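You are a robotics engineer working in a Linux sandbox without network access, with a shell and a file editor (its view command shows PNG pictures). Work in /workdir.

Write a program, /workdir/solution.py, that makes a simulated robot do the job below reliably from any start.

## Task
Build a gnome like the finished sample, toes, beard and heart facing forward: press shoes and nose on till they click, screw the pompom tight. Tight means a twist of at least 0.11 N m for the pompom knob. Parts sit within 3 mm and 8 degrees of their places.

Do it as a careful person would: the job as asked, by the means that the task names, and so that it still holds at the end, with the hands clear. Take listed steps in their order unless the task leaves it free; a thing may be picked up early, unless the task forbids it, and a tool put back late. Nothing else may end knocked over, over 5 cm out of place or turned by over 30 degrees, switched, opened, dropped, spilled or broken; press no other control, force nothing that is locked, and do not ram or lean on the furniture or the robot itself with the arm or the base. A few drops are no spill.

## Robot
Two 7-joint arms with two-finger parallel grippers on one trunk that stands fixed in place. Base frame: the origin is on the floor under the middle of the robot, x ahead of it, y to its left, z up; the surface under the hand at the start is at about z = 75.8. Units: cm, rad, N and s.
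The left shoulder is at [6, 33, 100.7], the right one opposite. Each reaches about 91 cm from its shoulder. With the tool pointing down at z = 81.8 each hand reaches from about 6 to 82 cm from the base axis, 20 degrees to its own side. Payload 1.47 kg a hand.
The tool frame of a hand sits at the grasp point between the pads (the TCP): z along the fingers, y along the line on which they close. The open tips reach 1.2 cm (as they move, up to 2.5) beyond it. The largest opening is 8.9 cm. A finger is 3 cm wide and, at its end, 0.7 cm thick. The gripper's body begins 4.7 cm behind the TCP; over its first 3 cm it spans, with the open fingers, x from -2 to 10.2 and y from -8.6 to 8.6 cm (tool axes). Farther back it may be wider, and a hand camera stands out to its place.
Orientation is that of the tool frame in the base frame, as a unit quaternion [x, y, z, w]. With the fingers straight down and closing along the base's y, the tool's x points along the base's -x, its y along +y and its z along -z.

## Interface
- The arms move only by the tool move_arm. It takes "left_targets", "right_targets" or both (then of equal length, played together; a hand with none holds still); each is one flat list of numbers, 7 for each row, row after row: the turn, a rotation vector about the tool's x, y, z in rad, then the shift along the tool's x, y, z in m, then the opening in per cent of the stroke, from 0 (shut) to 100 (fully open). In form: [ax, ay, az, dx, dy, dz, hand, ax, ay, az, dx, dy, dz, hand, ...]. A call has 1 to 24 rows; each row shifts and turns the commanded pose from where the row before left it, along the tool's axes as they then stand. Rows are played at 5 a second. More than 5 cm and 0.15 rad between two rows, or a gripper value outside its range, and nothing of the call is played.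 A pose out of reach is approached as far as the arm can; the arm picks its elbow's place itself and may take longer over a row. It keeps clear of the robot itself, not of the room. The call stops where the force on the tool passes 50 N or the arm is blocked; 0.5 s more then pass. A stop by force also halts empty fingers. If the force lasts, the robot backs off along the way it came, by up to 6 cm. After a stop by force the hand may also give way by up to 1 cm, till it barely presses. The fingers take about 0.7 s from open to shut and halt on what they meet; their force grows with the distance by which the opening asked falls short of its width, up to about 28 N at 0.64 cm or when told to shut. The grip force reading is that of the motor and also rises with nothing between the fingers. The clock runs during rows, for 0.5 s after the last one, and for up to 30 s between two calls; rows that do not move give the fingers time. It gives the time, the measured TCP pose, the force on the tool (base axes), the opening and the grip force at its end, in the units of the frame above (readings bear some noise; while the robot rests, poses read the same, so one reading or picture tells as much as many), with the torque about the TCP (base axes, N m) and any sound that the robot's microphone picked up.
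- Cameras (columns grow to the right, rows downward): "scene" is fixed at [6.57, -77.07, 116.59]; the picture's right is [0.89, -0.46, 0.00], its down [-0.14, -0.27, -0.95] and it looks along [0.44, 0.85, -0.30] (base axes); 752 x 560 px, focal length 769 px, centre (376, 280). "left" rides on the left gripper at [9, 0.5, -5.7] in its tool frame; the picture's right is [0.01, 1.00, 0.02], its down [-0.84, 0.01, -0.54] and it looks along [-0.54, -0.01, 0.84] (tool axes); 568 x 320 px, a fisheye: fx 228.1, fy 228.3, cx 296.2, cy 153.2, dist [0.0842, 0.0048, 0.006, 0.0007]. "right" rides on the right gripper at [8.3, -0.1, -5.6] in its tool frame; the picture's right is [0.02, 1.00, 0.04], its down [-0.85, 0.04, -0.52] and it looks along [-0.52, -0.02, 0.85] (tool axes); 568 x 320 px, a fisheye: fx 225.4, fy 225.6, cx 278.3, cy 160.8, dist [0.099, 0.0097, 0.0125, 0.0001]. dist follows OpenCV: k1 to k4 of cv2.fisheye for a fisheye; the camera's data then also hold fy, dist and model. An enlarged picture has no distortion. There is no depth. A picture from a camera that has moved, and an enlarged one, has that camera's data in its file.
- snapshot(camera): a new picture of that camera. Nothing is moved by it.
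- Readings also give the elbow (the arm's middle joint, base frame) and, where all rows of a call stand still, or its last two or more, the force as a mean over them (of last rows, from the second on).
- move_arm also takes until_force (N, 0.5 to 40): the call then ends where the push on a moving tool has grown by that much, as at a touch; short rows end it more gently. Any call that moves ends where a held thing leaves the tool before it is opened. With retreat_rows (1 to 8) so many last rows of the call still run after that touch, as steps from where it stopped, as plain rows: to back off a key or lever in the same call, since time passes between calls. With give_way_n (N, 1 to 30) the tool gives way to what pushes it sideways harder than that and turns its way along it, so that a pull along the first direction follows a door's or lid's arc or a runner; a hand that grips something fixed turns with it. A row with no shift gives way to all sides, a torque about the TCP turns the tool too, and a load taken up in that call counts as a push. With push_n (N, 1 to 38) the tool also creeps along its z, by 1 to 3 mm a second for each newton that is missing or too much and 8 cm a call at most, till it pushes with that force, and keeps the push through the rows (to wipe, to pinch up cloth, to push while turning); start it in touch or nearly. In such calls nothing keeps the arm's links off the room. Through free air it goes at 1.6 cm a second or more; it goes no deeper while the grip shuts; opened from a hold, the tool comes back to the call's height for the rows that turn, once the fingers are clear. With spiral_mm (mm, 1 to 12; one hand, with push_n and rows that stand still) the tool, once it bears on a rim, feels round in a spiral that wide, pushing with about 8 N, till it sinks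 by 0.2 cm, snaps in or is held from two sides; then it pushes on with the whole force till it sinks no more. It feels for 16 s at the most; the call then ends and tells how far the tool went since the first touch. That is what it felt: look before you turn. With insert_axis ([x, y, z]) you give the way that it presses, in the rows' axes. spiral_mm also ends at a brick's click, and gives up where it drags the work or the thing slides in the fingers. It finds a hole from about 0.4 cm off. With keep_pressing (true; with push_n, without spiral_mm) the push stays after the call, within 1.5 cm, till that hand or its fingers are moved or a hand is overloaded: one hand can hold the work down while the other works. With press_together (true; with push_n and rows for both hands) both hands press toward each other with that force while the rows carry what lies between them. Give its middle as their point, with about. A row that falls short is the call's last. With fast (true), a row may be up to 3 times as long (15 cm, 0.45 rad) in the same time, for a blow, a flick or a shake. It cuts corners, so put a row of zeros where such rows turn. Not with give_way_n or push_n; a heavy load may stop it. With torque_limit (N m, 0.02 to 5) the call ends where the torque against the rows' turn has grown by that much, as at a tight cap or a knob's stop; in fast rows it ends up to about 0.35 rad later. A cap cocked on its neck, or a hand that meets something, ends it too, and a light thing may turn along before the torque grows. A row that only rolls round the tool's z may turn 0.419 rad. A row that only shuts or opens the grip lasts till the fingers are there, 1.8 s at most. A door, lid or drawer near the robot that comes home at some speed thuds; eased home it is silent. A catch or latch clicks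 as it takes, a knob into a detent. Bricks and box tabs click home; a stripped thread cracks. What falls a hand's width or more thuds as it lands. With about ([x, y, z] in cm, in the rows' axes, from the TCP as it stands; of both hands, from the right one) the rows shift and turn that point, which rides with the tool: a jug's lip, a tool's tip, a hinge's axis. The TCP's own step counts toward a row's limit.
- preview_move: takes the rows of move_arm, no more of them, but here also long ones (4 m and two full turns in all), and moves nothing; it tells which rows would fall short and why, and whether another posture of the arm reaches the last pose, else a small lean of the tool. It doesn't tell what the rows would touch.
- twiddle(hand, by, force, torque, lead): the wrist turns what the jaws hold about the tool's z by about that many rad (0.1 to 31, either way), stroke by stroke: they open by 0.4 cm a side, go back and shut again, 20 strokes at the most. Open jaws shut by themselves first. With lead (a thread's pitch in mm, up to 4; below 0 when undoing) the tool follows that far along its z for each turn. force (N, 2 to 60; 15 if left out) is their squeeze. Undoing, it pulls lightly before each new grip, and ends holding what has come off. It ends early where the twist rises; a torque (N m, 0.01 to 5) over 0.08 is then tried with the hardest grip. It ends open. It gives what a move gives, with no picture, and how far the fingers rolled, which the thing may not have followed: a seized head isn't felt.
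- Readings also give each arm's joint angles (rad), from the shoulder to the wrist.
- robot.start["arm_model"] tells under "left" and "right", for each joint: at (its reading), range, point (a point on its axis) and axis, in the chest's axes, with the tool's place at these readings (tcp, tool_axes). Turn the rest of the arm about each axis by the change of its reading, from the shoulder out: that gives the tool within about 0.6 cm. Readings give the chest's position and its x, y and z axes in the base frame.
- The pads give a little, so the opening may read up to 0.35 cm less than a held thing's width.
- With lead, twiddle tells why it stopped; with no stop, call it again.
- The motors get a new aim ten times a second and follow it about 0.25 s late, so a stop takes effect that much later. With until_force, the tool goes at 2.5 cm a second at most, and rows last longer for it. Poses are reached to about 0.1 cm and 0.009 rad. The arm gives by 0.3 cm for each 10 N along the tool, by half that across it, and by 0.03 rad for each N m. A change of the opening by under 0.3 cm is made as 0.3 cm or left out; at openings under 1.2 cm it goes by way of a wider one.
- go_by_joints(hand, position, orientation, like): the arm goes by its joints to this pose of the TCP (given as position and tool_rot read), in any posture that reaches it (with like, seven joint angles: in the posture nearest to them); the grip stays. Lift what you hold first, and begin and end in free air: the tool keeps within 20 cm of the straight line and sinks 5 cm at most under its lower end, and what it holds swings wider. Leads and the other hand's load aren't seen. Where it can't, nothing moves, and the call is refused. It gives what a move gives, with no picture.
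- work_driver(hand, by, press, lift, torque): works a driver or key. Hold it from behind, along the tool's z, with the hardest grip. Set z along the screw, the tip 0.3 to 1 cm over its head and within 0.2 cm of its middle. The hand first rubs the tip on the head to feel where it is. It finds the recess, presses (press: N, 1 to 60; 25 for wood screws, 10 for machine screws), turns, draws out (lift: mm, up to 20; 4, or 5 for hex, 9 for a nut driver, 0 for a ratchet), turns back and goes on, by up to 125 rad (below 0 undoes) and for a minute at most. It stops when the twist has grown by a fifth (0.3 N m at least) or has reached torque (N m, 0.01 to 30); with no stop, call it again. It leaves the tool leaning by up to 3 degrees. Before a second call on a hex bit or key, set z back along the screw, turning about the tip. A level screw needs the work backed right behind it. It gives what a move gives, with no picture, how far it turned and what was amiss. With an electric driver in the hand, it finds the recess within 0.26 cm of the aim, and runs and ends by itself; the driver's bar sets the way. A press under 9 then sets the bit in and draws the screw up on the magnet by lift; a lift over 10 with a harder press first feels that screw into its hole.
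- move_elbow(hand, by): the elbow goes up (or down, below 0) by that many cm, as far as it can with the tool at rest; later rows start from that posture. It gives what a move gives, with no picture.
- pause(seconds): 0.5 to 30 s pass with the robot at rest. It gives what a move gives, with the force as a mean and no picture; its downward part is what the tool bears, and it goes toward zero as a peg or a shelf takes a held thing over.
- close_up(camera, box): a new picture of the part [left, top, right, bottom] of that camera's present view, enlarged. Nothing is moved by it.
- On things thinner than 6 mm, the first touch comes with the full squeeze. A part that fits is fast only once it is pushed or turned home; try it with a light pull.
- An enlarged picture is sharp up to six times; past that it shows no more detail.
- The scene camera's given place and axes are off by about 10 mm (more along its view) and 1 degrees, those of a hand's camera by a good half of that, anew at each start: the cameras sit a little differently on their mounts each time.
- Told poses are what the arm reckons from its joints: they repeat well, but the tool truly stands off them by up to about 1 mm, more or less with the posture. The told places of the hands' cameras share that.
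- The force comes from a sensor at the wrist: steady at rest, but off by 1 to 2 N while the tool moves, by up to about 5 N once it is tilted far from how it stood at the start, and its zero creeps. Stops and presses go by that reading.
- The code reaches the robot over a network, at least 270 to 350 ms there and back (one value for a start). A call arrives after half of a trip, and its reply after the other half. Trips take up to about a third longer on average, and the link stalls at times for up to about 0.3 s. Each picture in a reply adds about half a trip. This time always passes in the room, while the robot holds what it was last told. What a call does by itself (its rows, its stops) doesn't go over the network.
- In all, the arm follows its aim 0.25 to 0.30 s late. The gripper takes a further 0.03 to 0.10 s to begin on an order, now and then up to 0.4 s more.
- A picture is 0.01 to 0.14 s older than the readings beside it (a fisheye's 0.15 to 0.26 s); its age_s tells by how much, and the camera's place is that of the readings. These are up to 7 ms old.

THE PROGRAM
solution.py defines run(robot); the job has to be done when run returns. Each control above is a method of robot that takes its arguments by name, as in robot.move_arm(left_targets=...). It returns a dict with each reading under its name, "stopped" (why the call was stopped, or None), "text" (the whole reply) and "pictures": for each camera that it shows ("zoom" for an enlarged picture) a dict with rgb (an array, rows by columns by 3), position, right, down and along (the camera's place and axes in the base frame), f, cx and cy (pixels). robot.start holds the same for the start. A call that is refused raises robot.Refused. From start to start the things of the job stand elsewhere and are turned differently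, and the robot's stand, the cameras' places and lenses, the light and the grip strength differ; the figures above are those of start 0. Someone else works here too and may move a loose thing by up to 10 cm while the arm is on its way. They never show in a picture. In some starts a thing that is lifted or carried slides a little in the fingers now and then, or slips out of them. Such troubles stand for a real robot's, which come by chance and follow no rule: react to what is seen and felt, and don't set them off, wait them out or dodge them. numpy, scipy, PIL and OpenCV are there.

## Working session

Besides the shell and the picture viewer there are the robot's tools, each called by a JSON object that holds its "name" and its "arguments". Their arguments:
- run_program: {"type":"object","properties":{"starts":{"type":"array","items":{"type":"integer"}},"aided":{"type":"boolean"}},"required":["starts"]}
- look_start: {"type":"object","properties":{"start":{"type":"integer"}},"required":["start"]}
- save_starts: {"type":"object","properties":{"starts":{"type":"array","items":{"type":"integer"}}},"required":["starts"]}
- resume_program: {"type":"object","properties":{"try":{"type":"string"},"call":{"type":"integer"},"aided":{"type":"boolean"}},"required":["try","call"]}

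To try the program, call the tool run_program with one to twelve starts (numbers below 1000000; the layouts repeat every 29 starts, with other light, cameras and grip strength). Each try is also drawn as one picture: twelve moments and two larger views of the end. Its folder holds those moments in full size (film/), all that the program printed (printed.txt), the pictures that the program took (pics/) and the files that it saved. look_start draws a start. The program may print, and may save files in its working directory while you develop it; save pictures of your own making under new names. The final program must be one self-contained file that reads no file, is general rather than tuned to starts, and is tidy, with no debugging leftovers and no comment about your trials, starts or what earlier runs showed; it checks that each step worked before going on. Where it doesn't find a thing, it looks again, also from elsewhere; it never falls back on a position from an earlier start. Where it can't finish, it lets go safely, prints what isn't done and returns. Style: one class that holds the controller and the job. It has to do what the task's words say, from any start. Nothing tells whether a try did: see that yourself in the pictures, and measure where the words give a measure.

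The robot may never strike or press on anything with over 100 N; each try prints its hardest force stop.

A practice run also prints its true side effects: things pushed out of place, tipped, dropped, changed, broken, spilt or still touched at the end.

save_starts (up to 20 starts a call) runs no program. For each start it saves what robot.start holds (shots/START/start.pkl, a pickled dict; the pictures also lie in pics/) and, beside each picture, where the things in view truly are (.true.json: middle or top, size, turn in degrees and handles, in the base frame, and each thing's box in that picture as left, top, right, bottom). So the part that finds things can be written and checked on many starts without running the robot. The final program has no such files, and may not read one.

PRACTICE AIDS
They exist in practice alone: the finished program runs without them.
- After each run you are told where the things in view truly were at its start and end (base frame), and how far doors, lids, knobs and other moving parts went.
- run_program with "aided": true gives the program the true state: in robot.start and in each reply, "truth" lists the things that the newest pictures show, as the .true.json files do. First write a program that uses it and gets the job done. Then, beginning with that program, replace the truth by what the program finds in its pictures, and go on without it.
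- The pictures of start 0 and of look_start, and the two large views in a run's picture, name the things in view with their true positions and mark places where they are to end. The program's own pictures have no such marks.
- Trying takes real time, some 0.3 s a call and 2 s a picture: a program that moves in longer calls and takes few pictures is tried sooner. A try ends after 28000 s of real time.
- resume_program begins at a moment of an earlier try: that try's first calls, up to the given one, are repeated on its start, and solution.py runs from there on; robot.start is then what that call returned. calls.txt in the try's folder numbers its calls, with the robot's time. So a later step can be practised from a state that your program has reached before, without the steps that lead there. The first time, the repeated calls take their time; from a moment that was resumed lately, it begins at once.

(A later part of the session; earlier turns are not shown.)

```bash
cd /workdir/dev && cat vis.py geo.py
```

```text
from scipy.spatial import ConvexHull
Piece = namedtuple("Piece", "points planes centre radius")

def convex(*clouds):
    points = np.vstack(clouds)
    centre = (points.min(0) + points.max(0)) / 2
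    return Piece(points, np.unique(ConvexHull(points).equations.round(4), axis=0), centre, np.linalg.norm(points - centre, axis=1).max())

def moved(piece, pose):
    return Piece(carry(pose, piece.points), piece.planes @ inverse(pose), carry(pose, piece.centre), piece.radius)

def lathe(*profile, at=np.eye(4), sides=36):
    """Points on a solid turned about z; the profile lists (radius, height)."""
    rings = np.vstack([np.linspace(a, b, 2 + int(np.hypot(*np.subtract(b, a)) / 0.8))[:-1] for a, b in zip(profile, profile[1:])] + [profile[-1]])
    angles = np.linspace(0, 2 * np.pi, sides, endpoint=False)
    return carry(at, np.stack(np.broadcast_arrays(rings[:, :1] * np.cos(angles), rings[:, :1] * np.sin(angles), rings[:, 1:]), -1).reshape(-1, 3))

def turned(*profile, **options):
    return convex(lathe(*profile, **options))

def disc(radius, height, **options):
    return turned((radius, height - 0.005), (radius, height + 0.005), **options)

def bead(radius, middle):
    angles = np.linspace(np.arccos(middle / radius), np.pi - 0.05, 14)
    return turned(*zip(radius * np.sin(angles), middle - radius * np.cos(angles)))

def block(centre, half):
    return convex(np.array(list(np.ndindex(2, 2, 2))) * 2 * np.asarray(half) - half + centre)

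def strand(degrees):
    length = 4.35 - 2.75 * abs(degrees) / 60
    rings = [(2.85, 0.35, 0.2), (3.35, -0.6, 0.42), (3.4, -0.55 * length, 0.4), (3.25, -length, 0.08)]
    return convex(*[lathe((size, z), at=frame(rotation=yawed(degrees)) @ frame((out, 0, 0)), sides=8) for out, z, size in rings])

def lobe(side):
    edge = [(0, 8.25), (1.15, 9.5), (1.62, 10), (1.92, 10.5), (2, 10.9), (1.85, 11.4), (1.5, 11.75), (1.05, 11.87), (0.5, 11.7), (0.2, 11.4), (-0.1, 10.85), (-0.1, 8.5)]
    return convex([(x, side * y, z) for x in (-0.6, 0.6) for y, z in edge])

ALONG_X = turn([0, np.pi / 2, 0])
PEGS = {"shoe1": frame((4.6, 2.0, 2.2)), "shoe2": frame((4.6, -2.0, 2.2))}
SOCKET = frame((1.05, 5.64, 0))
SHAPES = {
    "base": [turned((0.395, 2.2), (0.395, 20.2)), turned((0.37, 20.2), (0.39, 21.3), (0.3, 21.45)), disc(0.33, 2.2, at=SOCKET),
             *[turned((0.3, 0), (0.3, 0.72), (0.18, 0.9), at=peg) for peg in PEGS.values()]],
    "shoe": [turned((1.15, 0), (1.25, 0.2), (1.25, 1.2), (1.1, 1.6), (0.6, 2.0), (0.05, 2.1)),
             turned((1.0, 0.05), (1.05, 0.8), (0.8, 1.3), at=frame((1.5, 0, 0))), disc(0.8, 1.3, at=frame((1.5, 0, 0)))],
    "nose": [bead(1.095, 0.9)],
    "pompom": [bead(1.495, 1.3)],
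    "body": [turned((2.4, 0), (2.7, 0.5), (2.8, 2), (2.8, 4.5), (2.68, 5.95), (2.35, 6.6)), disc(2.35, 6.6), disc(0.46, 6.6)],
    "hat": [turned((2.8, 0), (2.9, 0.1), (2.9, 1.45)), turned((2.88, 1.45), (0.95, 8.6), (0.8, 8.8)), disc(0.8, 8.8), disc(0.46, 8.8)],
    "beard": [turned((2.6, 0), (2.8, 0.2), (2.8, 2.4), (2.6, 2.6)), disc(0.46, 2.6),
              turned((0.3, 3.1), (0.3, 3.72), (0.18, 3.9), at=frame((0, 0, 1.4), ALONG_X)),
              turned((0.63, 2.7), (0.63, 3.1), at=frame((0, 0, 1.4), ALONG_X)), *map(strand, range(-60, 61, 12))],
    "heart": [turned((0.2, 0), (0.3, 0.15), (0.3, 8.5)), lobe(-1), lobe(1)],
}

def outline(view, points, spacing=0.08):
    """Points along the silhouette of a convex cloud, and their outward normals."""
    eye = view.pose[:3, 3]
    points = points[(points - eye) @ view.pose[:3, 2] > 3]
    if len(points) < 4:
        return np.zeros((0, 3)), np.zeros((0, 3))
    corners = points[cv2.convexHull(project(view, points).astype(np.float32), returnPoints=False)[:, 0]]
    edges = np.roll(corners, -1, 0) - corners
    normals = cross(edges, unit(corners - eye))
    gone = np.r_[0, np.cumsum(np.linalg.norm(normals, axis=1))]
    place = np.interp(np.arange(spacing / 2, gone[-1], spacing), gone, np.arange(len(gone)))
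    edge = place.astype(int)
    return corners[edge] + (place - edge)[:, None] * edges[edge], unit(normals[edge])

def hidden(eye, points, pieces, slack=0.3):
    """Whether any of the pieces stands between the eye and each point, or holds the point."""
    sight, covered = points - eye, np.zeros(len(points), bool)
    distance = np.linalg.norm(sight, axis=1)
    for piece in pieces:
        offset = piece.centre - eye
        near = ~covered & (offset @ offset - (sight @ offset / distance) ** 2 < piece.radius ** 2)
        if near.any():
            rate, room = sight[near] @ piece.planes[:, :3].T, -(piece.planes[:, :3] @ eye + piece.planes[:, 3])
            share = room / np.where(np.abs(rate) < 1e-9, 1e-9, rate)
            enter, leave = np.where(rate < 0, share, 0).max(1), np.where(rate >= 0, share, np.inf).min(1)
            covered[near] = (enter < leave) & (enter < 1 - slack / distance[near]) | ((rate - room).max(1) < -0.03)
    return covered

def inside(view, pixels, border=3):
    return ((pixels > border) & (pixels < np.array(view.rgb.shape[1::-1]) - 1 - border)).all(-1)

def seen_outline(view, pieces, blockers):
    """The visible outline of the pieces: points and normals."""
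    eye, found = view.pose[:3, 3], []
    for piece in pieces:
        points, normals = outline(view, piece.points)
        keep = inside(view, project(view, points))
        for margin in (-0.06, 0.06):
            keep[keep] = ~hidden(eye, (points + margin * normals)[keep], [other for other in pieces if other is not piece] + blockers)
        found.append(np.hstack([points, normals])[keep])
    return np.hsplit(np.vstack(found), 2)

def sample(image, pixels):
    pixels = pixels.astype(np.float32)
    return cv2.remap(image, pixels[..., 0], pixels[..., 1], cv2.INTER_LINEAR, borderMode=cv2.BORDER_REPLICATE)

def edge_strength(view, points, normals, reach):
    """How strong an edge lies at each of 41 steps across the outline, from -reach to reach."""
    if not len(points):
        return np.zeros((0, 41))
    along = cross(normals, unit(points - view.pose[:3, 3]))
    lines = points[:, None] + np.linspace(-1.05, 1.05, 43)[:, None] * reach * normals[:, None]
    image = cv2.GaussianBlur(view.rgb.astype(np.float32), (0, 0), 0.8)
    colours = np.mean([sample(image, project(view, lines + side * along[:, None])) for side in (-0.03, 0, 0.03)], 0)
    return np.linalg.norm(colours[:, 2:] - colours[:, :-2], axis=2)

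Fit = namedtuple("Fit", "pose swell support length")

def fit_pose(shape, pose, views, spread, about=None, swell=0.0, blockers=None, debug=None):
    """Fits a part's outline to the edges in the views.

    `spread` is the prior uncertainty of the turn (3) and shift (3) in the frame `about`, and of the outline's swell."""
    about = pose if about is None else about
    spread, x, chance = np.array(spread, float), np.zeros(7), np.random.default_rng(0)
    def placed(x):
        return about @ nudge(x * spread) @ inverse(about) @ pose
    reach = np.clip(2.5 * max(spread[3:6].max(), 2 * spread[:3].max()), 0.3, 2.0)
    for reach in [*np.geomspace(reach, 0.25, 3), 0.2, 0.2, 0.2]:
        slopes, strengths, keep = [], [], []
        for k, view in enumerate(views):
            points, normals = seen_outline(view, [moved(piece, placed(x)) for piece in shape], blockers[k] if blockers else [])
            points = points + (swell + x[6] * spread[6]) * normals
            strengths.append(edge_strength(view, points, normals, reach))
            lever, push = points - carry(about, (x * spread)[3:6]), normals @ about[:3, :3]
            slopes.append(np.c_[cross(lever @ about[:3, :3], push), push, np.ones(len(points))] * spread)
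            keep.append((points, normals))
        slope, strength = np.vstack(slopes), np.vstack(strengths)
        if len(slope) < 10:
            return Fit(pose, swell, 0.0, 0.0)
        rows, steps = np.arange(len(slope)), np.linspace(-reach, reach, 41)
        if reach > 0.21:
            merit = strength / (strength + 15)
            merit = cv2.GaussianBlur(merit - merit.mean(1, keepdims=True), (5, 1), 1.0)
            middle, scatter = np.zeros(7), np.linalg.inv(np.eye(7) + slope.T @ slope / len(slope) / (reach / 3) ** 2)
            for _ in range(5):
                tries = np.vstack([middle, chance.multivariate_normal(middle, scatter, 300)])
                columns = np.clip(np.rint(20 + tries @ slope.T * 20 / reach), 0, 40).astype(int)
                best = tries[np.argsort(0.3 * ((x + tries) ** 2).sum(1) - merit[rows, columns].sum(1))[:20]]
                middle, scatter = best[:8].mean(0), np.cov(best.T) + 0.1 * scatter
            x = x + middle
            continue
        peaks = np.pad((strength[:, 1:-1] >= strength[:, :-2]) & (strength[:, 1:-1] > strength[:, 2:]), ((0, 0), (1, 1)))
        peak = np.clip((peaks * strength / (strength + 15) * np.exp(-0.5 * (steps / 0.08) ** 2)).argmax(1), 1, 39)
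        before, top, after = (strength[rows, peak + k] for k in (-1, 0, 1))
        offset = steps[peak] + reach / 20 * np.clip(0.5 * (after - before) / np.maximum(2 * top - before - after, 1e-6), -0.5, 0.5)
        change = np.zeros(7)
        for _ in range(4):
            miss = offset - slope @ change
            weight = 150 * top ** 2 / (top ** 2 + 5 ** 2) / (1 + (miss / 0.04) ** 2) ** 2
            change = np.linalg.solve(slope.T * weight @ slope + np.eye(7), slope.T @ (weight * offset) - x)
        x = x + change
    good = (np.abs(miss) < 0.06) & (top > 4)
    if debug is not None: debug.update(keep=keep, miss=miss, top=top, good=good, x=x, sd=np.sqrt(np.diag(np.linalg.inv(slope.T * weight @ slope + np.eye(7))))*spread)
    return Fit(placed(x), swell + x[6] * spread[6], good.mean(), 0.08 * good.sum())

def hand_blockers(tool, opening):
    return [moved(block(box[:3], box[3:6] + box[6] + 0.08), tool) for box in hand_boxes(opening)[6:]]
from functools import lru_cache
from itertools import product
from scipy.spatial import cKDTree
FULL = 8.88

def box_balls(box):
    """Balls (x, y, z, radius) that fill a rounded box."""
    radius = box[6] + min(box[3:6].min(), 0.5)
    spans = [np.linspace(-half, half, 1 + int(np.ceil(2 * half / max(1.2 * radius, 0.6) - 1e-6))) for half in box[3:6] + box[6] - radius]
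    centres = np.stack(np.meshgrid(*spans), -1).reshape(-1, 3) + box[:3]
    return np.c_[centres, np.full(len(centres), radius)]

@lru_cache
def hand_balls(opening):
    """The hand as balls in the tool frame: its body, and its fingers."""
    filled = [box_balls(box) for box in hand_boxes(opening)]
    return np.vstack([filled[k] for k in (0, 1, 2, 3, 4, 5, 9, 13)]), np.vstack([filled[k] for k in (6, 7, 8, 10, 11, 12)])

def place_balls(tools, balls):
    centres = balls[:, :3] @ tools[:, :3, :3].transpose(0, 2, 1) + tools[:, None, :3, 3]
    return np.concatenate([centres, np.broadcast_to(balls[:, 3:], centres.shape[:2] + (1,))], 2)

def room(balls, tree, floor=-np.inf):
    """The least gap from each set of balls to the tree's points and to the floor."""
    gap = np.minimum(tree.query(balls[..., :3], distance_upper_bound=11)[0], balls[..., 2] - floor)
    return (gap - balls[..., 3]).min(-1, initial=9)

def thinned(points, spacing):
    return points[np.unique(np.floor(points / spacing), axis=0, return_index=True)[1]]

def skin(pieces):
    """Points all over the surface of the pieces."""
    triangles = np.vstack([piece.points[ConvexHull(piece.points).simplices] for piece in pieces])
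    shares = np.array([(a, b, 8 - a - b) for a in range(9) for b in range(9 - a)]) / 8
    return thinned((shares @ triangles).reshape(-1, 3), 0.4)

SLICE = turned((7.1, 0), (7.1, 2.15))
SKINS = {name: skin(shape + [SLICE] * (name == "base")) for name, shape in SHAPES.items()}

Grasp = namedtuple("Grasp", "tool width cost")

def pinch(width, height, lowest, heading, tilt, cost=0.0, ahead=0.0):
    """A grasp across a part's z axis at that height, with the fingertips no lower than `lowest`."""
    sin, cos = abs(np.sin(rad(tilt))), np.cos(rad(tilt))
    depth = (height - lowest - (1.5 - ahead * np.sign(tilt)) * sin + 0.45 * (sin + cos - 1)) / cos
    rotation = pointing(heading, tilt)
    return Grasp(frame(height * UP - rotation @ [ahead, 0, fingertip(width) - depth], rotation), width, cost)

def stick_grasp(tilt):
    """The corners of the fingers on the heart's stick, so that it can be stood up."""
    rotation = pointing(180, tilt)
    corner = rotation @ [-1.05, 0, fingertip(0.6) - 0.45]
    return Grasp(frame([0, 0, 6.6] - corner, rotation), 0.6, abs(tilt - 45) / 60)

GRASPS = {
    "shoe": [pinch(2.5, 1.1, 0.45, 180, tilt, abs(tilt - 5) / 50, -0.5) for tilt in (0, 7, 14, 21)]
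            + [pinch(2.5, 1.1, 0.45, 0, tilt, 0.3 + abs(tilt) / 50, 0.5) for tilt in (0, -7, -14)],
    "nose": [pinch(2.2, 0.9, 0.35, 0, tilt, abs(tilt) / 50, 0.03 * tilt) for tilt in (0, 12, -12, 24, -24)],
    "pompom": [pinch(3.0, 1.3, 0.5, 0, tilt, abs(tilt) / 20) for tilt in (0, 15, -15)],
    "body": [pinch(5.6, 3.9, 2.3, 0, tilt, abs(tilt - 42) / 50, -0.3) for tilt in (38, 42, 46, 50)],
    "hat": [pinch(4.2, 4.8, 4.2, 0, tilt, abs(tilt) / 20) for tilt in (0, 10, -10)],
    "beard": [pinch(5.6, 1.7, 0.6, back + off, tilt, abs(tilt - 42) / 50 + abs(off) / 100, -0.3)
              for back in (0, 180) for off in (0, 15, -15, 30, -30) for tilt in (38, 42, 46)],
    "heart": [stick_grasp(tilt) for tilt in (45, 35, 55)],
}
NOSE_GRASPS = [pinch(5.6, 1.5, 0.55, heading, tilt, abs(tilt) / 50) for heading in (0, 180) for tilt in (0, 12, -12, 24, -24)]
SEATS = {**PEGS, "body": frame((0, 0, 2.2)), "beard": frame((0, 0, 8.8)), "hat": frame((0, 0, 11.4)), "pompom": frame((0, 0, 20.2)),
         "heart": SOCKET @ frame((0, 0, 0.4)), "nose": frame((3.1, 0, 1.4), ALONG_X)}
SYMMETRY = {"shoe": 1, "beard": 1, "heart": 2, "body": 24, "hat": 24, "nose": 24, "pompom": 24}

def kind(name):
    return name.rstrip("12")

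def alike(name, pose):
    """The poses in which the part looks the same."""
    count = SYMMETRY[kind(name)]
    return np.array([pose @ frame(rotation=yawed(360 * k / count)) for k in range(count)])

def penalty(margin, enough):
    return np.where(margin > 0, np.maximum(1 - margin / enough, 0) ** 2, np.inf)
```

```bash
cd /workdir/dev && cat job.py
```

```text
LEVER = np.array([55, 55, 35, 45, 25, 28, 12])
SURVEY = [(38, 36, 115, -45, 30, 0), (36, 12, 112, 35, 42, 0), (47, 2, 116, 100, 10, 10), (45, 12, 117, 165, 0, 0),
          (66, 10, 116, 180, 5, -15), (66, 34, 117, 200, 8, 15), (44, 38, 117, 190, 0, 0), (50, 28, 114, 265, 22, -10)]
Reach = namedtuple("Reach", "cost hand grasp pose joints")

class Trouble(Exception):
    """A step did not go as planned."""

class GnomeBuilder:
    def __init__(self, robot):
        self.robot, self.state = robot, robot.start
        self.arm = {h: read_arm(robot.start, h) for h in HANDS}
        self.aim = {h: self.tool(h) for h in HANDS}
        self.opening = {h: FULL for h in HANDS}
        self.lens = {h: robot.start["pictures"][h] for h in HANDS}
        self.mount = {h: inverse(self.tool(h)) @ told_pose(self.lens[h]) for h in HANDS}
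        self.fix = {h: np.eye(4) for h in HANDS}
        self.table = 76.0
        self.floor = 101.0
        self.parent, self.local, self.swell = {}, {}, {}
        self.clutter = np.array([[0.0, 0.0, 0.0]])

    # ---- what is where

    def tool(self, hand):
        return frame(self.state[hand + "_position"], Rotation.from_quat(self.state[hand + "_tool_rot"]).as_matrix())

    def joints(self, hand):
        return np.array(self.state[hand + "_joint angles"])

    def width(self, hand):
        return self.state[hand + "_grip_width"]

    def pose(self, name):
        if name is None or name in HANDS:
            return self.tool(name) if name else np.eye(4)
        return self.pose(self.parent[name]) @ self.local[name]

    def attach(self, name, parent, pose=None):
        self.local[name] = inverse(self.pose(parent)) @ (self.pose(name) if pose is None else pose)
        self.parent[name] = parent

    def family(self, name):
        """The thing and all that rides on it."""
        return [name] + [member for child in self.parent if self.parent[child] == name for member in self.family(child)]

    def pieces(self, names, origin=None):
        back = inverse(self.pose(origin))
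        return [moved(piece, back @ self.pose(name)) for name in names for piece in SHAPES[kind(name)]]

    def surface(self, names, origin=None):
        back = inverse(self.pose(origin))
        return np.vstack([np.zeros((0, 3))] + [carry(back @ self.pose(name), SKINS[kind(name)]) for name in names])

    def obstacles(self, without=()):
        away = [member for name in (*without, *HANDS) for member in self.family(name)]
        return cKDTree(np.vstack([self.clutter, self.surface([name for name in self.parent if name not in away])]))

    # ---- moving

    def call(self, control, **arguments):
        self.state = getattr(self.robot, control)(**arguments)
        return self.state

    def resync(self, hand, slack=0.16):
        miss = inverse(self.aim[hand]) @ self.tool(hand)
        if np.linalg.norm(miss[:3, 3]) > slack or np.linalg.norm(turn_of(miss[:3, :3])) > 0.012:
            self.aim[hand] = self.tool(hand)

    def move(self, hand, goal, step=2.5, rest=1, opening=None, **options):
        """A straight move of the tool; tells whether it was stopped."""
        if opening is not None:
            self.opening[hand] = min(opening, FULL)
        begin, grip = self.aim[hand], 100 * self.opening[hand] / FULL
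        shift, twist = goal[:3, 3] - begin[:3, 3], turn_of(begin[:3, :3].T @ goal[:3, :3])
        count = int(np.ceil(max(np.linalg.norm(shift) / step, np.linalg.norm(twist) / 0.12, 1e-6)))
        rows = [[*twist / count, *(shift / count / 100) @ begin[:3, :3] @ turn(twist * k / count), grip] for k in range(count)]
        rows += [[0] * 6 + [grip]] * rest
        for first in range(0, len(rows), 24):
            targets = [float(value) for row in rows[first:first + 24] for value in row]
            if self.call("move_arm", **{hand + "_targets": targets}, **options)["stopped"]:
                self.aim[hand] = self.tool(hand)
                return True
        self.aim[hand] = goal
        self.resync(hand)
        return False

    def settle(self, hand, goal):
        """Moves to the goal and works off what the joints fall short by."""
        self.move(hand, goal)
        for _ in range(3):
            miss = goal[:3, 3] - self.tool(hand)[:3, 3]
            if np.linalg.norm(miss) < 0.05:
                break
            self.move(hand, shifted(self.aim[hand], 0.7 * miss))

    def grip(self, hand, opening):
        self.move(hand, self.aim[hand], rest=0, opening=opening)
        return self.width(hand)

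    def rough_balls(self, hand, tools, links):
        local = np.array([(0, 0, -1, 3.5), (0, 4, -6, 4.5), (0, -4, -6, 4.5), (0, 0, -12, 6), (9, 0, -8, 2.5), (0, 3.5, -1, 3), (0, -3.5, -1, 3)])
        return np.concatenate([place_balls(tools, local), links], 1)

    def posed(self, hand, joints):
        tools, points, axes = forward(self.arm[hand], joints)
        return tools, arm_balls(tools, points, axes, self.arm[hand].side)

    def clearance(self, hand, joints, tree):
        """The least gap between the arm, with what it holds, and all else, in each posture."""
        other = HANDS[hand == "left"]
        tools, links = self.posed(hand, joints)
        load = thinned(self.surface(self.family(hand)[1:], hand), 1.0)
        fine = np.vstack([*hand_balls(round(self.width(hand), 1)), np.c_[load, np.full(len(load), 0.3)]])
        rough = self.rough_balls(hand, tools, links)
        neighbour = self.rough_balls(other, *self.posed(other, self.joints(other)))[0]
        return np.min([room(np.concatenate([place_balls(tools, fine), links[:, :12]], 1), tree, self.floor),
                       ball_gap(rough, neighbour), ball_gap(rough[:, :7], links[:, 12:])], 0)

    def route(self, hand, goal):
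        """Joint-space way points to the goal posture that keep clear of everything."""
        arm, here, tree = self.arm[hand], self.joints(hand), self.obstacles()
        ends = np.minimum(self.clearance(hand, np.array([here, goal]), tree) - 0.3, 2.5)
        def clear(way):
            path = np.vstack([np.linspace(a, b, 2 + int(np.abs((b - a) * LEVER).sum() / 2.5)) for a, b in zip(way, way[1:])])
            gone = np.cumsum(np.r_[0, np.abs(np.diff(path, axis=0) * LEVER).sum(1)])
            need = np.minimum(np.minimum(ends[0] + 0.05 * gone, ends[1] + 0.05 * (gone[-1] - gone)), 2.5)
            return all((self.clearance(hand, path[::skip], tree) >= need[::skip]).all() for skip in (6, 1))
        back = np.array([0, -1, 0, 0, 0, 0, 0])
        ways = [[here, goal]]
        for lift in (0.1, 0.2, 0.35, 0.5):
            ways += [[here, (here + goal) / 2 + lift * back, goal], [here, here + lift * back, goal + lift * back, goal]]
        chance = np.random.default_rng(0)
        for _ in range(200):
            ways.append([here, *[end + chance.uniform(0, 0.5) * back + chance.normal(0, 0.2, 7) for end in (here, goal)], goal])
        low = np.maximum(arm.low + 0.1, [-9, -1.05, -9, -9, -9, -9, -9])
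        for way in ways:
            way = [here, *[np.clip(via, low, arm.high - 0.1) for via in way[1:-1]], goal]
            if clear(way):
                return way
        raise Trouble("no clear way for the %s arm" % hand)

    def travel(self, hand, goal, posture=None):
        arm = self.arm[hand]
        (posture,), (reached,) = posture_for(arm, goal[None]) if posture is None else solve_joints(arm, goal[None], [posture], 15)
        if not reached:
            raise Trouble("out of the %s arm's reach" % hand)
        way = self.route(hand, posture)
        hops = [q for a, b in zip(way, way[1:]) for q in np.linspace(a, b, 2 + int(np.abs((b - a) * LEVER).sum() / 90))[1:]]
        for pose, joints in zip([*forward(arm, np.array(hops))[0][:-1], goal], hops):
            try:
                self.call("go_by_joints", hand=hand, position=pose[:3, 3].tolist(), like=joints.tolist(),
                          orientation=Rotation.from_matrix(pose[:3, :3]).as_quat().tolist())
            except self.robot.Refused as refusal:
                raise Trouble(str(refusal))
            self.aim[hand] = pose
            self.resync(hand)
            if self.state["stopped"]:
                raise Trouble(self.state["stopped"])

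    def park(self, hand):
        side = self.arm[hand].side
        rest = frame([30, 44 * side, 112], pointing(-90 * side))
        if np.linalg.norm(self.tool(hand) - rest) > 1:
            self.travel(hand, rest)

    # ---- looking

    def camera(self, hand):
        return self.tool(hand) @ self.mount[hand] @ self.fix[hand]

    def picture(self, hand, box):
        shot = self.robot.close_up(camera=hand, box=[float(edge) for edge in box])["pictures"]["zoom"]
        return View(shot["rgb"], told_pose(shot) @ self.fix[hand], shot["f"], np.array([shot["cx"], shot["cy"]]) - 0.5)

    def look(self, hand, points, margin):
        """An enlarged picture that holds the points with that margin, as far as the lens sees."""
        lens, local = self.lens[hand], carry(inverse(self.camera(hand)), points)
        angle = np.arctan2(np.hypot(local[:, 0], local[:, 1]), local[:, 2])
        bent = angle * np.polyval([*lens["dist"][::-1], 1], angle ** 2)
        pixels = unit(local[:, :2]) * bent[:, None] * lens["f"] + [lens["cx"], lens["cy"]]
        pad, size = lens["f"] * margin / np.linalg.norm(local, axis=1, keepdims=True), np.array(lens["rgb"].shape[1::-1])
        low, high = np.clip((pixels - pad).min(0), 0, size), np.clip((pixels + pad).max(0), 0, size)
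        half = np.clip((high - low).max() / 2, 35, 150)
        middle = np.clip((low + high) / 2, half, size - half)
        return self.picture(hand, [*middle - half, *middle + half])

    def sight(self, hand, name, margin=1.5):
        """A picture of the thing, and what may stand in front of it."""
        names = self.family(name)
        others = self.pieces([other for other in self.parent if other not in names])
        fingers = [piece for h in HANDS for piece in hand_blockers(self.tool(h), self.width(h))]
        return self.look(hand, self.surface(names), margin), others + fingers

    def refine(self, name, sights, spread, about=None, swell=0.0):
        views, blockers = zip(*sights)
        return fit_pose(self.pieces(self.family(name), name), self.pose(name), views, spread, about, swell, blockers)

    def measure(self, hand, name, spread):
        """Places the thing anew by two pictures from either side of where the hand is."""
        middle, sights = self.aim[hand], []
        for side in (-3, 3):
            self.move(hand, middle @ frame((0, side, 0)))
            sights.append(self.sight(hand, name))
        self.move(hand, middle, rest=0)
        about = self.pose(name) if self.parent[name] else frame(self.surface([name]).mean(0))
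        fit = self.refine(name, sights, spread, about)
        if fit.support < 0.55:
            raise Trouble("the %s is not where it was" % kind(name))
        self.attach(name, self.parent[name], fit.pose)

    def check_hold(self, hand, name, fresh=False):
        """Finds how the part sits in the fingers."""
        spread = [0.01, 0.01, 0.1, 0.03, 0.1, 0.03, 0.03] if fresh else [0.005, 0.08, 0.02, 0.2, 0.02, 0.2, 0.002]
        about = frame(carry(self.tool(hand), [0, 0, fingertip(self.width(hand)) - 0.8]), self.tool(hand)[:3, :3])
        if fresh:
            about[:3, :3] = self.pose(name)[:3, :3] @ yawed(np.degrees(np.arctan2(*(about[:3, 1] @ self.pose(name)[:3, :3])[[1, 0]])) - 90)
        fit = self.refine(name, [self.sight(hand, name, 0.8)], spread, about, 0.0 if fresh else self.swell[name])
        if fit.support < 0.5:
            raise Trouble("the %s is not in the hand as it should be" % kind(name))
        self.attach(name, hand, fit.pose)
        self.swell[name] = fit.swell

    def viewpoint(self, hand, position, heading, slant, roll=0):
        """The tool pose that puts its camera at the position, looking `slant` degrees from straight down."""
        rotation = pointing(heading, slant - 32, roll)
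        return frame(position - rotation @ self.mount[hand][:3, 3], rotation)

    def survey(self):
        views = {}
        for hand in HANDS:
            self.park(hand)
        for hand in HANDS:
            side, views[hand] = self.arm[hand].side, []
            for x, y, z, heading, slant, roll in SURVEY:
                self.travel(hand, self.viewpoint(hand, np.array([x, side * y, z]), side * heading, slant, side * roll))
                lens = self.lens[hand]
                views[hand].append(self.picture(hand, [lens["cx"] - 140, lens["cy"] - 140, lens["cx"] + 140, lens["cy"] + 140]))
            self.park(hand)
        for hand in HANDS:
            self.fix[hand], cloud = calibrate(views[hand], self.table, True)
        return views

    # ---- planning

    def run_cost(self, hand, lows, highs, opening, tree):
        """How awkward the straight run between each pair of tool poses is, and the posture to begin it in."""
        arm, cost = self.arm[hand], np.full(len(lows), np.inf)
        upper, reached = posture_for(arm, highs)
        lower, also = solve_joints(arm, lows, upper, 12)
        easy = np.minimum(comfort(arm, upper), comfort(arm, lower))
        keep = np.flatnonzero(reached & also & (easy > 0.05) & (np.abs(upper - lower).max(1) < 1.0))
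        if len(keep):
            body, fingers = hand_balls(round(opening, 1))
            gaps = []
            for share in (0, 0.2, 0.6, 1):
                tools, links = self.posed(hand, lower[keep] + share * (upper - lower)[keep])
                tools[:, :3] = (lows + share * (highs - lows))[keep, :3]
                gaps.append([room(place_balls(tools, fingers), tree), room(place_balls(tools, body), tree, self.table),
                             room(links[:, :12], tree, self.table), ball_gap(self.rough_balls(hand, tools, links)[:, :7], links[:, 12:])])
            finger, body, link, own = np.min(gaps, 0)
            cost[keep] = (penalty(finger + 0.1, 1.2) + 3 * penalty(body - 0.3, 2.5) + 2 * penalty(link + 0.3, 3) + penalty(own, 4)
                          + 2 * penalty(easy[keep] - 0.05, 0.4) + 0.02 * np.abs(upper[keep, 6]))
        return cost, upper

    def reaches(self, hand, name, poses, grasps, way, spare):
        """For each grasp, the best of the part's poses to take it from or bring it to; `way` leads from there to free air."""
        lows = (poses[:, None] @ np.array([grasp.tool for grasp in grasps])).reshape(-1, 4, 4)
        cost, joints = self.run_cost(hand, lows, way(lows), grasps[0].width + spare, self.obstacles([name]))
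        cost, joints = cost.reshape(len(poses), -1), joints.reshape(len(poses), -1, 7)
        return [Reach(cost[k, g] + grasps[g].cost, hand, grasps[g], poses[k], joints[k, g]) for g, k in enumerate(cost.argmin(0))]

    def hover(self, name):
        """The way from a grasp on the loose part to where it is looked at."""
        rise = {"body": 6.5, "hat": 7.5, "beard": 7.0}.get(name, 5.5)
        return lambda tools: frame(rise * UP) @ tools @ frame((0, 0, -2))

    def seat(self, name):
        return self.pose("beard" if name == "nose" else "base") @ SEATS[name]

    def above(self, name):
        """The way from the seated part to where its place is looked at."""
        rise = 24.0 - SEATS[name][2, 3] if name in ("body", "beard", "hat", "pompom") else 6.0
        return lambda tools: frame(rise * self.seat(name)[:3, 2]) @ tools

    def plan(self, name):
        grasps, pairs = GRASPS[kind(name)], []
        for hand in HANDS:
            takes = self.reaches(hand, name, alike(name, self.pose(name)), grasps, self.hover(name), 1.8)
            gives = self.reaches(hand, name, alike(name, self.seat(name)), grasps, self.above(name), 0.2)
            pairs += [pair for pair in zip(takes, gives) if name != "pompom" or pair[0].grasp is grasps[0]]
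        take, give = min(pairs, key=lambda pair: pair[0].cost + pair[1].cost)
        if np.isinf(take.cost + give.cost):
            raise Trouble("no hand can bring the %s to its place" % kind(name))
        return take, give

    # ---- handling

    def pick(self, name, take):
        hand, grasp = take.hand, take.grasp
        self.park(HANDS[hand == "left"]) if not self.family(HANDS[hand == "left"])[1:] else None
        self.attach(name, None, take.pose)
        self.grip(hand, FULL)
        self.travel(hand, self.hover(name)(take.pose @ grasp.tool), take.joints)
        turning = 0.1 if SYMMETRY[kind(name)] < 3 else 0.001
        self.measure(hand, name, [0.003, 0.003, turning, 0.4, 0.4, 0.15, 0.01])
        goal = self.pose(name) @ grasp.tool
        self.move(hand, self.hover(name)(goal), opening=grasp.width + 1.8, rest=0)
        self.move(hand, shifted(goal, 0.8 * UP), rest=0)
        self.settle(hand, goal)
        if abs(self.grip(hand, 0) - grasp.width) > 0.5:
            raise Trouble("missed the %s" % kind(name))
        self.attach(name, hand)
        self.check_hold(hand, name, fresh=True)
        self.move(hand, shifted(self.aim[hand], 7 * UP), step=1.5)

    def holding(self, name, pose):
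        """The tool pose that brings the held part to that pose."""
        return pose @ inverse(self.local[name])

    def bring(self, name, give):
        """Carries the held part over its place and measures both; gives the pose that it is to end in."""
        hand, host = give.hand, "beard" if name == "nose" else "base"
        spin = inverse(self.seat(name)) @ give.pose
        self.travel(hand, self.above(name)(self.holding(name, give.pose)), give.joints)
        self.measure(hand, host, [0.003, 0.003, 0.03, 0.3, 0.3, 0.15, 0.01])
        self.check_hold(hand, name)
        return self.seat(name) @ spin

    def release(self, hand, name, parent, way):
        self.attach(name, parent)
        self.grip(hand, self.width(hand) + 0.7)
        self.move(hand, way(self.aim[hand]), step=1.5)

    def spots(self, spacing):
        """Places on the table among the things that lay there."""
        grid = np.stack(np.meshgrid(np.arange(20, 85, spacing), np.arange(-55, 45, spacing)), -1).reshape(-1, 2)
        grid = grid[(grid @ self.bench[:, :2].T + self.bench[:, 2]).max(1) < 0]
        return np.c_[grid, np.full(len(grid), self.table)]

    def plan_meeting(self):
        """Where the hands can bring beard and nose together, and how each takes its part."""
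        plans, tree = [], self.obstacles(["beard", "nose"])
        for holder, presser in (HANDS, HANDS[::-1]):
            takes = self.reaches(holder, "beard", self.pose("beard")[None], NOSE_GRASPS, self.hover("beard"), 1.8)
            fetches = self.reaches(presser, "nose", alike("nose", self.pose("nose")), GRASPS["nose"], self.hover("nose"), 1.8)
            pairs = []
            for take, fetch, spin in product(takes, fetches, (0, 180)):
                if take.cost + fetch.cost < np.inf:
                    nose = SEATS["nose"] @ frame(rotation=yawed(spin))
                    first = place_balls(take.grasp.tool[None], np.vstack(hand_balls(5.6)))
                    second = place_balls((nose @ fetch.grasp.tool)[None], np.vstack(hand_balls(2.2)))[0]
                    pairs.append((take.cost + fetch.cost + 2 * penalty(ball_gap(first, second)[0] - 0.4, 2) + spin / 900, take, fetch, nose))
            if not pairs:
                continue
            cost, take, fetch, nose = min(pairs, key=lambda pair: pair[0])
            side = self.arm[holder].side
            places = np.array([frame(spot + height * UP, yawed(yaw - 90 * side) @ turn([0, -rad(pitch), 0]))
                               for spot, height, yaw, pitch in product(self.spots(7), (9, 15, 22, 29), (-50, -25, 0, 25, 50), (20, 45))])
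            places = places[tree.query(places[:, :3, 3])[0] > 8]
            holds, first = self.run_cost(holder, places @ take.grasp.tool, shifted(places @ take.grasp.tool, 2 * UP), 5.6, tree)
            presses, second = self.run_cost(presser, places @ nose @ fetch.grasp.tool, places @ frame((6, 0, 0)) @ nose @ fetch.grasp.tool, 2.2, tree)
            apart = ball_gap(self.posed(holder, first)[1], self.posed(presser, second)[1])
            costs = cost + holds + presses + penalty(apart - 3, 6) + 0.04 * (places[:, 2, 3] - self.table)
            k = costs.argmin()
            plans.append((costs[k], take, fetch, Reach(0, holder, take.grasp, places[k], first[k]), Reach(0, presser, fetch.grasp, places[k] @ nose, second[k])))
        best = min(plans, key=lambda plan: plan[0], default=[np.inf])
        if np.isinf(best[0]):
            raise Trouble("the hands cannot bring beard and nose together")
        return best[1:]
```

```bash
cd /workdir/dev && cat aid.py e5.py mk.sh mini.py ld.py t_plan.py t_meet.py ../lib_truth.py ../mont.py; cat ../solution.py
```

```text
def column(xy,z0,z1,r):
    return lathe(*[(0.01,z1),(r,z1),(r,z0)],at=frame((*xy,0)),sides=int(8+r*8))
KEYS={'log slice base':'base','gnome body':'body','gnome beard':'beard','gnome hat':'hat','heart pick':'heart','gnome shoe':'shoe','gnome nose':'nose','pompom knob':'pompom','finished sample gnome':'sample','drying stand':'stand','sample sign':'sign'}
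def truth_poses(T):
    out={}
    for t in T:
        key=KEYS.get(t['name'])
        if key is None or 'size' not in t: continue
        if key=='shoe': key='shoe2' if 'shoe1' in out else 'shoe1'
        p=frame((*t['centre'][:2],t['foot_top_z'][0]),yawed(t['yaw']-90))
        if key[:4]=='shoe': p=p@frame((-0.65,0,0))
        if key=='beard': p=p@frame((-0.6,0,4.3))
        if key=='heart': p=frame(t['centre'],p[:3,:3]@ALONG_X)@frame((0,0,-5.95))
        out[key]=p
    return out
def use_truth(c,T):
    P=truth_poses(T); z=c.table=c.floor=P['base'][2,3]; cl=[]
    for n,p in P.items():
        if kind(n) in SHAPES: c.attach(n,None,p)
    if 'sample' in P: cl+=[column(P['sample'][:2,3],z,z+12,7),column(P['sample'][:2,3],z+12,z+23,3)]
    if 'sign' in P: cl+=[carry(P['sign'],skin([block((0,0,2),np.array((1.1,4.5,2)))]))]
    if 'stand' in P: cl+=[carry(P['stand'],skin([block((0,0,.7),np.array((4,6.5,.7)))]))]
    for t in T:
        if t['name'] not in KEYS and 'size' in t and t['foot_top_z'][1]>z and t['size'][0]<12: cl.append(column(t['centre'][:2],z,t['foot_top_z'][1],min(t['size'][:2])/2))
    c.clutter=np.vstack(cl); c.bench=ConvexHull([c.pose(n)[:2,3] for n in c.parent]).equations
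def yaw_of(p): return np.degrees(np.arctan2(p[1,0],p[0,0]))
class Dev(GnomeBuilder):
    def __init__(self,robot):
        self.log,self.pics,self.fits,self.n=[],[],[],0
        super().__init__(robot)
    def call(self,control,**a):
        r=super().call(control,**a); self.n+=1
        self.log.append((self.n,control,a,{k:v for k,v in r.items() if k!='pictures'}))
        extra=[l for l in r['text'].split('\n') if l.strip() and not l.startswith(('t:','left_','right_','chest','left joints','right joints'))]
        if extra:
            h=a.get('hand') or ('left' if 'left_targets' in a else 'right'); self.show(h,'   ',extra)
        return r
    def show(self,h,tag='',extra=()):
        r=self.state
        print(tag,'#%d t%.0f'%(self.n,r['t']),h[0],np.array(r[h+'_position']),'F',r[h+'_contact_force'],'T',r[h+'_ft_torque'],'w',r[h+'_grip_width'],*extra)
    def picture(self,hand,box):
        v=super().picture(hand,box); self.n+=1
        self.pics.append(dict(view=tuple(v),tag='#%d'%self.n,hand=hand,tool={h:self.tool(h) for h in HANDS},width={h:self.width(h) for h in HANDS},fix=self.fix[hand],t=self.state['t']))
        return v
    def refine(self,name,sights,spread,about=None,swell=0.0):
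        views,blockers=zip(*sights); dbg={}; before=self.pose(name); shape=self.pieces(self.family(name),name)
        f=fit_pose(shape,before,views,spread,about,swell,blockers,dbg)
        idx=[[k for k,p in enumerate(self.pics) if p['view'][0] is v.rgb][0] for v in views]
        self.fits.append(dict(name=name,idx=idx,before=before,fit=tuple(f),dbg=dbg,spread=spread,about=about,swell=swell,poses={n:self.pose(n) for n in self.parent},family=self.family(name)))
        d=inverse(before)@f.pose
        print(' fit%d'%(len(self.fits)-1),'#%d'%self.n,name,self.parent[name],f.pose[:3,3].round(2),'%.1f'%yaw_of(f.pose),'d',d[:3,3].round(2),np.degrees(turn_of(d[:3,:3])).round(1),'sw %.3f sup %.2f len %.0f'%f[1:])
        return f
    def save(self):
        pickle.dump({'pics':self.pics,'log':self.log,'start':self.robot.start,'fix':self.fix,'mount':self.mount,'fits':self.fits},open('data.pkl','wb'))
def steps(c,h,axis,n,d,limit):
    f0=np.array(c.state[h+'_contact_force']); p0=c.tool(h)[:3,3]; o=''
    for k in range(n):
        c.move(h,shifted(c.aim[h],-d*axis),rest=1)
        f=np.array(c.state[h+'_contact_force'])-f0
        o+=' %.2f:%.0f'%((p0-c.tool(h)[:3,3])@axis,f@axis)
        if f@axis>limit: break
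    print('  steps',o)
def run(robot):
    c=Dev(robot)
    try:
        c.survey(); use_truth(c,robot.start['truth'])
        for n in ('shoe1','shoe2','body','nose','beard','heart','hat','pompom'):
            print('==',n,'#%d'%c.n)
            if n=='nose':
                take,fetch,hold,give=c.plan_meeting(); print(hold.pose,take.grasp.tool[:3,2],fetch.grasp.tool[:3,2])
                c.pick('nose',fetch); c.pick('beard',take); home=c.pose('beard'); home=shifted(home,-7*UP)
                c.travel(hold.hand,c.holding('beard',hold.pose),hold.joints)
                c.check_hold(hold.hand,'beard')
                take=fetch
            else:
                take,give=c.plan(n); c.pick(n,take)
            h=give.hand; seat=c.bring(n,give); goal=c.holding(n,seat); axis=seat[:3,2]
            if n in ('shoe1','shoe2','nose'):
                c.settle(h,shifted(goal,1.2*axis)); c.show(h,'over'); c.sight(h,n)
                steps(c,h,axis,20,0.15,38); c.show(h,'pressed'); print('  left to go',(c.pose(n)[:3,3]-seat[:3,3])@axis)
                c.move(h,shifted(c.tool(h),0.1*axis)); c.show(h,'eased')
                try: c.check_hold(h,n)
                except Trouble as e: print(e)
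                c.release(h,n,'beard' if n=='nose' else 'base',c.above(n))
                if n=='nose':
                    c.grip(h,FULL); c.measure(h,'nose',[.001,.001,.001,.1,.1,.3,.01]); print(c.local['nose'])
                    c.park(h); h=hold.hand; c.check_hold(h,'beard')
                    g=c.holding('beard',home); c.travel(h,shifted(g,7*UP)); c.settle(h,shifted(g,1.8*UP)); c.move(h,shifted(g,-0.3*UP),step=0.2,until_force=5); c.show(h,'back'); print('  left to go',c.pose('beard')[2,3]-home[2,3])
                    c.release(h,'beard',None,c.hover('beard'))
                    continue
            elif n=='heart':
                c.settle(h,shifted(goal,2.1*axis)); c.show(h,'over'); c.sight(h,n)
                steps(c,h,axis,16,0.2,12); print('  left to go',(c.pose(n)[:3,3]-seat[:3,3])@axis)
                c.move(h,c.tool(h)); c.release(h,n,'base',lambda t: t@frame((0,0,-6)))
            elif n=='pompom':
                c.settle(h,shifted(goal,1.6*axis)); c.show(h,'over'); c.sight(h,n)
                steps(c,h,axis,12,0.12,5); print('  left to go',(c.pose(n)[:3,3]-seat[:3,3])@axis)
                for k in range(4):
                    r=c.call('twiddle',hand=h,by=25,lead=1.25,force=20,torque=0.16); c.aim[h]=c.tool(h)
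                    if r['stopped']: break
                c.opening[h]=c.width(h); c.release(h,n,'base',c.above(n))
            else:
                top=21.45-SEATS[n][2,3]
                c.settle(h,shifted(goal,(top+0.3)*axis)); c.show(h,'over'); c.sight(h,n)
                steps(c,h,axis,6,0.25,5)
                c.move(h,shifted(goal,0.6*axis),step=1,until_force=10); c.show(h,'down')
                steps(c,h,axis,8,0.15,4); print('  left to go',(c.pose(n)[:3,3]-seat[:3,3])@axis)
                c.release(h,n,'base',c.above(n))
            c.attach(n,'base',seat); c.grip(h,FULL)
            try: c.measure(h,'base',[0.003, 0.003, 0.03, 0.3, 0.3, 0.15, 0.01])
            except Trouble as e: print(e)
        for h in HANDS: c.park(h)
    finally: c.save()
#!/bin/sh
cd /workdir/dev; cat core.py vis.py geo.py job.py aid.py $1 > ../solution.py
import numpy as np
from scipy.spatial.transform import Rotation
np.set_printoptions(suppress=True,linewidth=200,precision=2)
class M:
    def __init__(s,robot,h): s.r=robot; s.h=h; s.st=robot.start
    def go(s,rows,tag='',quiet=False,**o):
        s.st=r=s.r.move_arm(**{s.h+'_targets':[float(v) for row in rows for v in row]},**o)
        if not quiet: s.show(tag)
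        return r
    def show(s,tag):
        r,h=s.st,s.h
        extra=[l[:150] for l in r['text'].split('\n') if l.strip() and not l.startswith(('t:','left_','right_','chest','left joints','right joints'))]
        print(tag,'t%.0f'%r['t'],r[h+'_position'],'q7 %.2f'%r[h+'_joint angles'][6],'F',r[h+'_contact_force'],'T',r[h+'_ft_torque'],'w',r[h+'_grip_width'],*extra)
    def truth(s,*names):
        T=s.r.snapshot(camera='scene').get('truth') or []
        print('   ',[(t['name'][-6:],t['centre'],t['yaw']) for t in T if any(n in t['name'] for n in names)])
import sys; sys.path.insert(0,'/workdir'); sys.path.insert(0,'/workdir/dev')
from core import *
import glob
from mont import mont
def load(run,start='*'):
    d=pickle.load(open(glob.glob(f'/workdir/runs/{int(run):03d}_start{start}/data.pkl')[0],'rb'))
    for p in d['pics']: p['view']=View(*p['view'])
    return d
def show(ims,out='a',cols=4,h=None,labels=None):
    o=[]
    for k,im in enumerate(ims):
        im=np.ascontiguousarray(im[...,::-1]).copy()
        if labels is not None: cv2.putText(im,str(labels[k]),(4,18),0,0.6,(0,255,0),2)
        o.append(im)
    mont(o,f'/workdir/pics/{out}.png',cols,h)
def showp(P,idx,out='a',cols=4,h=None,gain=1):
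    show([(255*(P[i]['view'].rgb/255.)**(1/gain)).astype(np.uint8) for i in idx],out,cols,h,[f"{i} {P[i]['tag']}" for i in idx])
def rect(view,o,a,b,ra,rb,ppc=30,grid=1.0,gain=1.0):
    u=np.arange(ra[0],ra[1],1/ppc); v=np.arange(rb[1],rb[0],-1/ppc)
    X=np.array(o)+u[None,:,None]*np.array(a)+v[:,None,None]*np.array(b)
    uv=project(view,X).astype(np.float32)
    im=cv2.remap(view.rgb,uv[...,0],uv[...,1],cv2.INTER_CUBIC)
    im=(255*(im/255.)**(1/gain)).astype(np.uint8)
    if grid:
        ov=im.copy()
        for k in np.arange(np.ceil(ra[0]/grid),ra[1]/grid):
            x=int(round((k*grid-ra[0])*ppc)); cv2.line(ov,(x,0),(x,len(v)),(0,255,255) if k else (255,0,0),1)
        for k in np.arange(np.ceil(rb[0]/grid),rb[1]/grid):
            y=int(round((rb[1]-k*grid)*ppc)); cv2.line(ov,(0,y),(len(u),y),(0,255,255) if k else (255,0,0),1)
        im=cv2.addWeighted(im,0.75,ov,0.25,0)
        st=max(1,int(np.ceil(34/(ppc*grid))))
        for k in np.arange(np.ceil(ra[0]/grid),ra[1]/grid):
            if k%st==0: cv2.putText(im,'%g'%round(k*grid,2),(int((k*grid-ra[0])*ppc)-6,len(v)-4),0,0.4,(255,255,0),1)
        for k in np.arange(np.ceil(rb[0]/grid),rb[1]/grid):
            if k%st==0: cv2.putText(im,'%g'%round(k*grid,2),(0,int((rb[1]-k*grid)*ppc)+4),0,0.4,(255,255,0),1)
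    return im
import core
exec(open('/workdir/dev/vis.py').read())
def overlay(views,dbg,gain=1.3,scale=1):
    ims=[];k=0
    for v,(pts,nrm) in zip(views,dbg['keep']):
        im=(255*(v.rgb/255.)**(1/gain)).astype(np.uint8)
        im=cv2.resize(im,None,fx=scale,fy=scale,interpolation=cv2.INTER_CUBIC)
        for p,g in zip(project(v,pts),dbg['good'][k:k+len(pts)]):
            cv2.circle(im,tuple(np.rint(((p+.5)*scale-.5)*16).astype(int).tolist()),14,(0,255,0) if g else (255,0,255),-1,cv2.LINE_AA,4)
        k+=len(pts); ims.append(im)
    return ims
def yaw_of(p): return np.degrees(np.arctan2(p[1,0],p[0,0]))
import sys; sys.path.insert(0,'/workdir')
for f in 'core vis geo job aid'.split(): exec(open(f'/workdir/dev/{f}.py').read())
import os; os.chdir('/workdir')
from lib_truth import things,start
class R: pass
for s in map(int,sys.argv[1:]) if sys.argv[1:] else range(29):
    r=R(); r.start=start(s); c=GnomeBuilder(r); use_truth(c,things(s)); o=f'{s:2d}'; t=time.time()
    for n in ('shoe1','shoe2','body','beard','heart','hat','pompom'):
        if n not in c.parent: continue
        if n=='beard': c.attach('nose','beard',c.seat('nose'))
        try:
            a,b=c.plan(n); o+=f" {n}:{a.hand[0]}{[g is a.grasp for g in GRASPS[kind(n)]].index(True)} {a.cost:.1f}+{b.cost:.1f}"
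        except Trouble:
            G=GRASPS[kind(n)]
            o+=f" {n}:--"+''.join(h[0] for h in HANDS if min(x.cost for x in c.reaches(h,n,alike(n,c.pose(n)),G,c.hover(n),1.8))<99)+'/'+''.join(h[0] for h in HANDS if min(x.cost for x in c.reaches(h,n,alike(n,c.seat(n)),G[:1] if n=='pompom' else G,c.above(n),.5))<99)
        c.attach(n,'base',c.seat(n))
    print(o,'%.1fs'%(time.time()-t))
import sys; sys.path.insert(0,'/workdir')
for f in 'core vis geo job aid'.split(): exec(open(f'/workdir/dev/{f}.py').read())
import os; os.chdir('/workdir')
from lib_truth import things,start
class R: pass
for s in map(int,sys.argv[1:]) if sys.argv[1:] else range(29):
    r=R(); r.start=start(s); c=GnomeBuilder(r); use_truth(c,things(s)); t=time.time()
    for n in ('shoe1','shoe2','body'): c.attach(n,'base',c.seat(n))
    try:
        a,b,h,g=c.plan_meeting(); print(s,h.hand,h.pose[:3,3]-c.table*UP,h.pose[:3,0],a.grasp.tool[:3,2],b.grasp.tool[:3,2],h.joints.round(1),g.joints.round(1),'%.1fs'%(time.time()-t))
    except Trouble as e: print(s,e)
import json,pickle,numpy as np
def things(s):
    out={}
    res=[]
    for c in ['scene','left','right']:
        for t in json.load(open(f'shots/{s}/pics/000_{c}.true.json'))['things']:
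            k=(t['name'],tuple(t['centre']))
            if k not in out: out[k]=t; res.append(t)
    return res
def start(s): return pickle.load(open(f'shots/{s}/start.pkl','rb'))
import sys,cv2,numpy as np,glob,os
def mont(files,out,cols=3,h=None,label=True):
    ims=[]
    for f in files:
        im=cv2.imread(f) if isinstance(f,str) else f
        if h: im=cv2.resize(im,(int(im.shape[1]*h/im.shape[0]),h),interpolation=cv2.INTER_AREA)
        if label and isinstance(f,str): cv2.putText(im,os.path.basename(f)[:-4],(4,14),0,0.5,(0,255,0),1)
        ims.append(im)
    H=max(i.shape[0] for i in ims); W=max(i.shape[1] for i in ims)
    rows=(len(ims)+cols-1)//cols
    o=np.zeros((rows*H,cols*W,3),np.uint8)
    for k,i in enumerate(ims): o[k//cols*H:k//cols*H+i.shape[0],k%cols*W:k%cols*W+i.shape[1]]=i
    cv2.imwrite(out,o)
if __name__=='__main__':
    mont(sys.argv[4:],sys.argv[1],int(sys.argv[2]),int(sys.argv[3]) or None)
import numpy as np
from scipy.spatial.transform import Rotation
np.set_printoptions(suppress=True,linewidth=200,precision=2)
class M:
    def __init__(s,robot,h): s.r=robot; s.h=h; s.st=robot.start
    def go(s,rows,tag='',quiet=False,**o):
        s.st=r=s.r.move_arm(**{s.h+'_targets':[float(v) for row in rows for v in row]},**o)
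        if not quiet: s.show(tag)
        return r
    def show(s,tag):
        r,h=s.st,s.h
        extra=[l[:150] for l in r['text'].split('\n') if l.strip() and not l.startswith(('t:','left_','right_','chest','left joints','right joints'))]
        print(tag,'t%.0f'%r['t'],r[h+'_position'],'q7 %.2f'%r[h+'_joint angles'][6],'F',r[h+'_contact_force'],'T',r[h+'_ft_torque'],'w',r[h+'_grip_width'],*extra)
    def truth(s,*names):
        T=s.r.snapshot(camera='scene').get('truth') or []
        print('   ',[(t['name'][-6:],t['centre'],t['yaw']) for t in T if any(n in t['name'] for n in names)])
def run(robot):
    m=M(robot,'right'); m.show('start'); Z=[0]*7
    m.go([[0,0,0,0,0,0.002,0]]*10,'touch',until_force=4); m.truth('nose','beard')
    m.go([[0]*6+[35]]); m.go([[0,0,0,0,0,-0.01,35]]*3+[[0]*6+[35]]*2+[Z],'back'); m.truth('nose','beard')
    m.go([[0,0,0,0,0,0.002,0]]*14,'touch',until_force=4)
    for k in range(22):
        r=m.go([[0,0,0,0,0,0.0015,0],Z,Z],'press'); 
        if k%4==3: m.truth('nose','beard'); print('   left',r['left_contact_force'],r['left_position'])
        if 'heard' in r['text']: print({k:v for k,v in r.items() if not k.startswith(('left','right','chest','text','truth'))})
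        if np.linalg.norm(r['right_contact_force'])>36: break
    m.truth('nose','beard')
```

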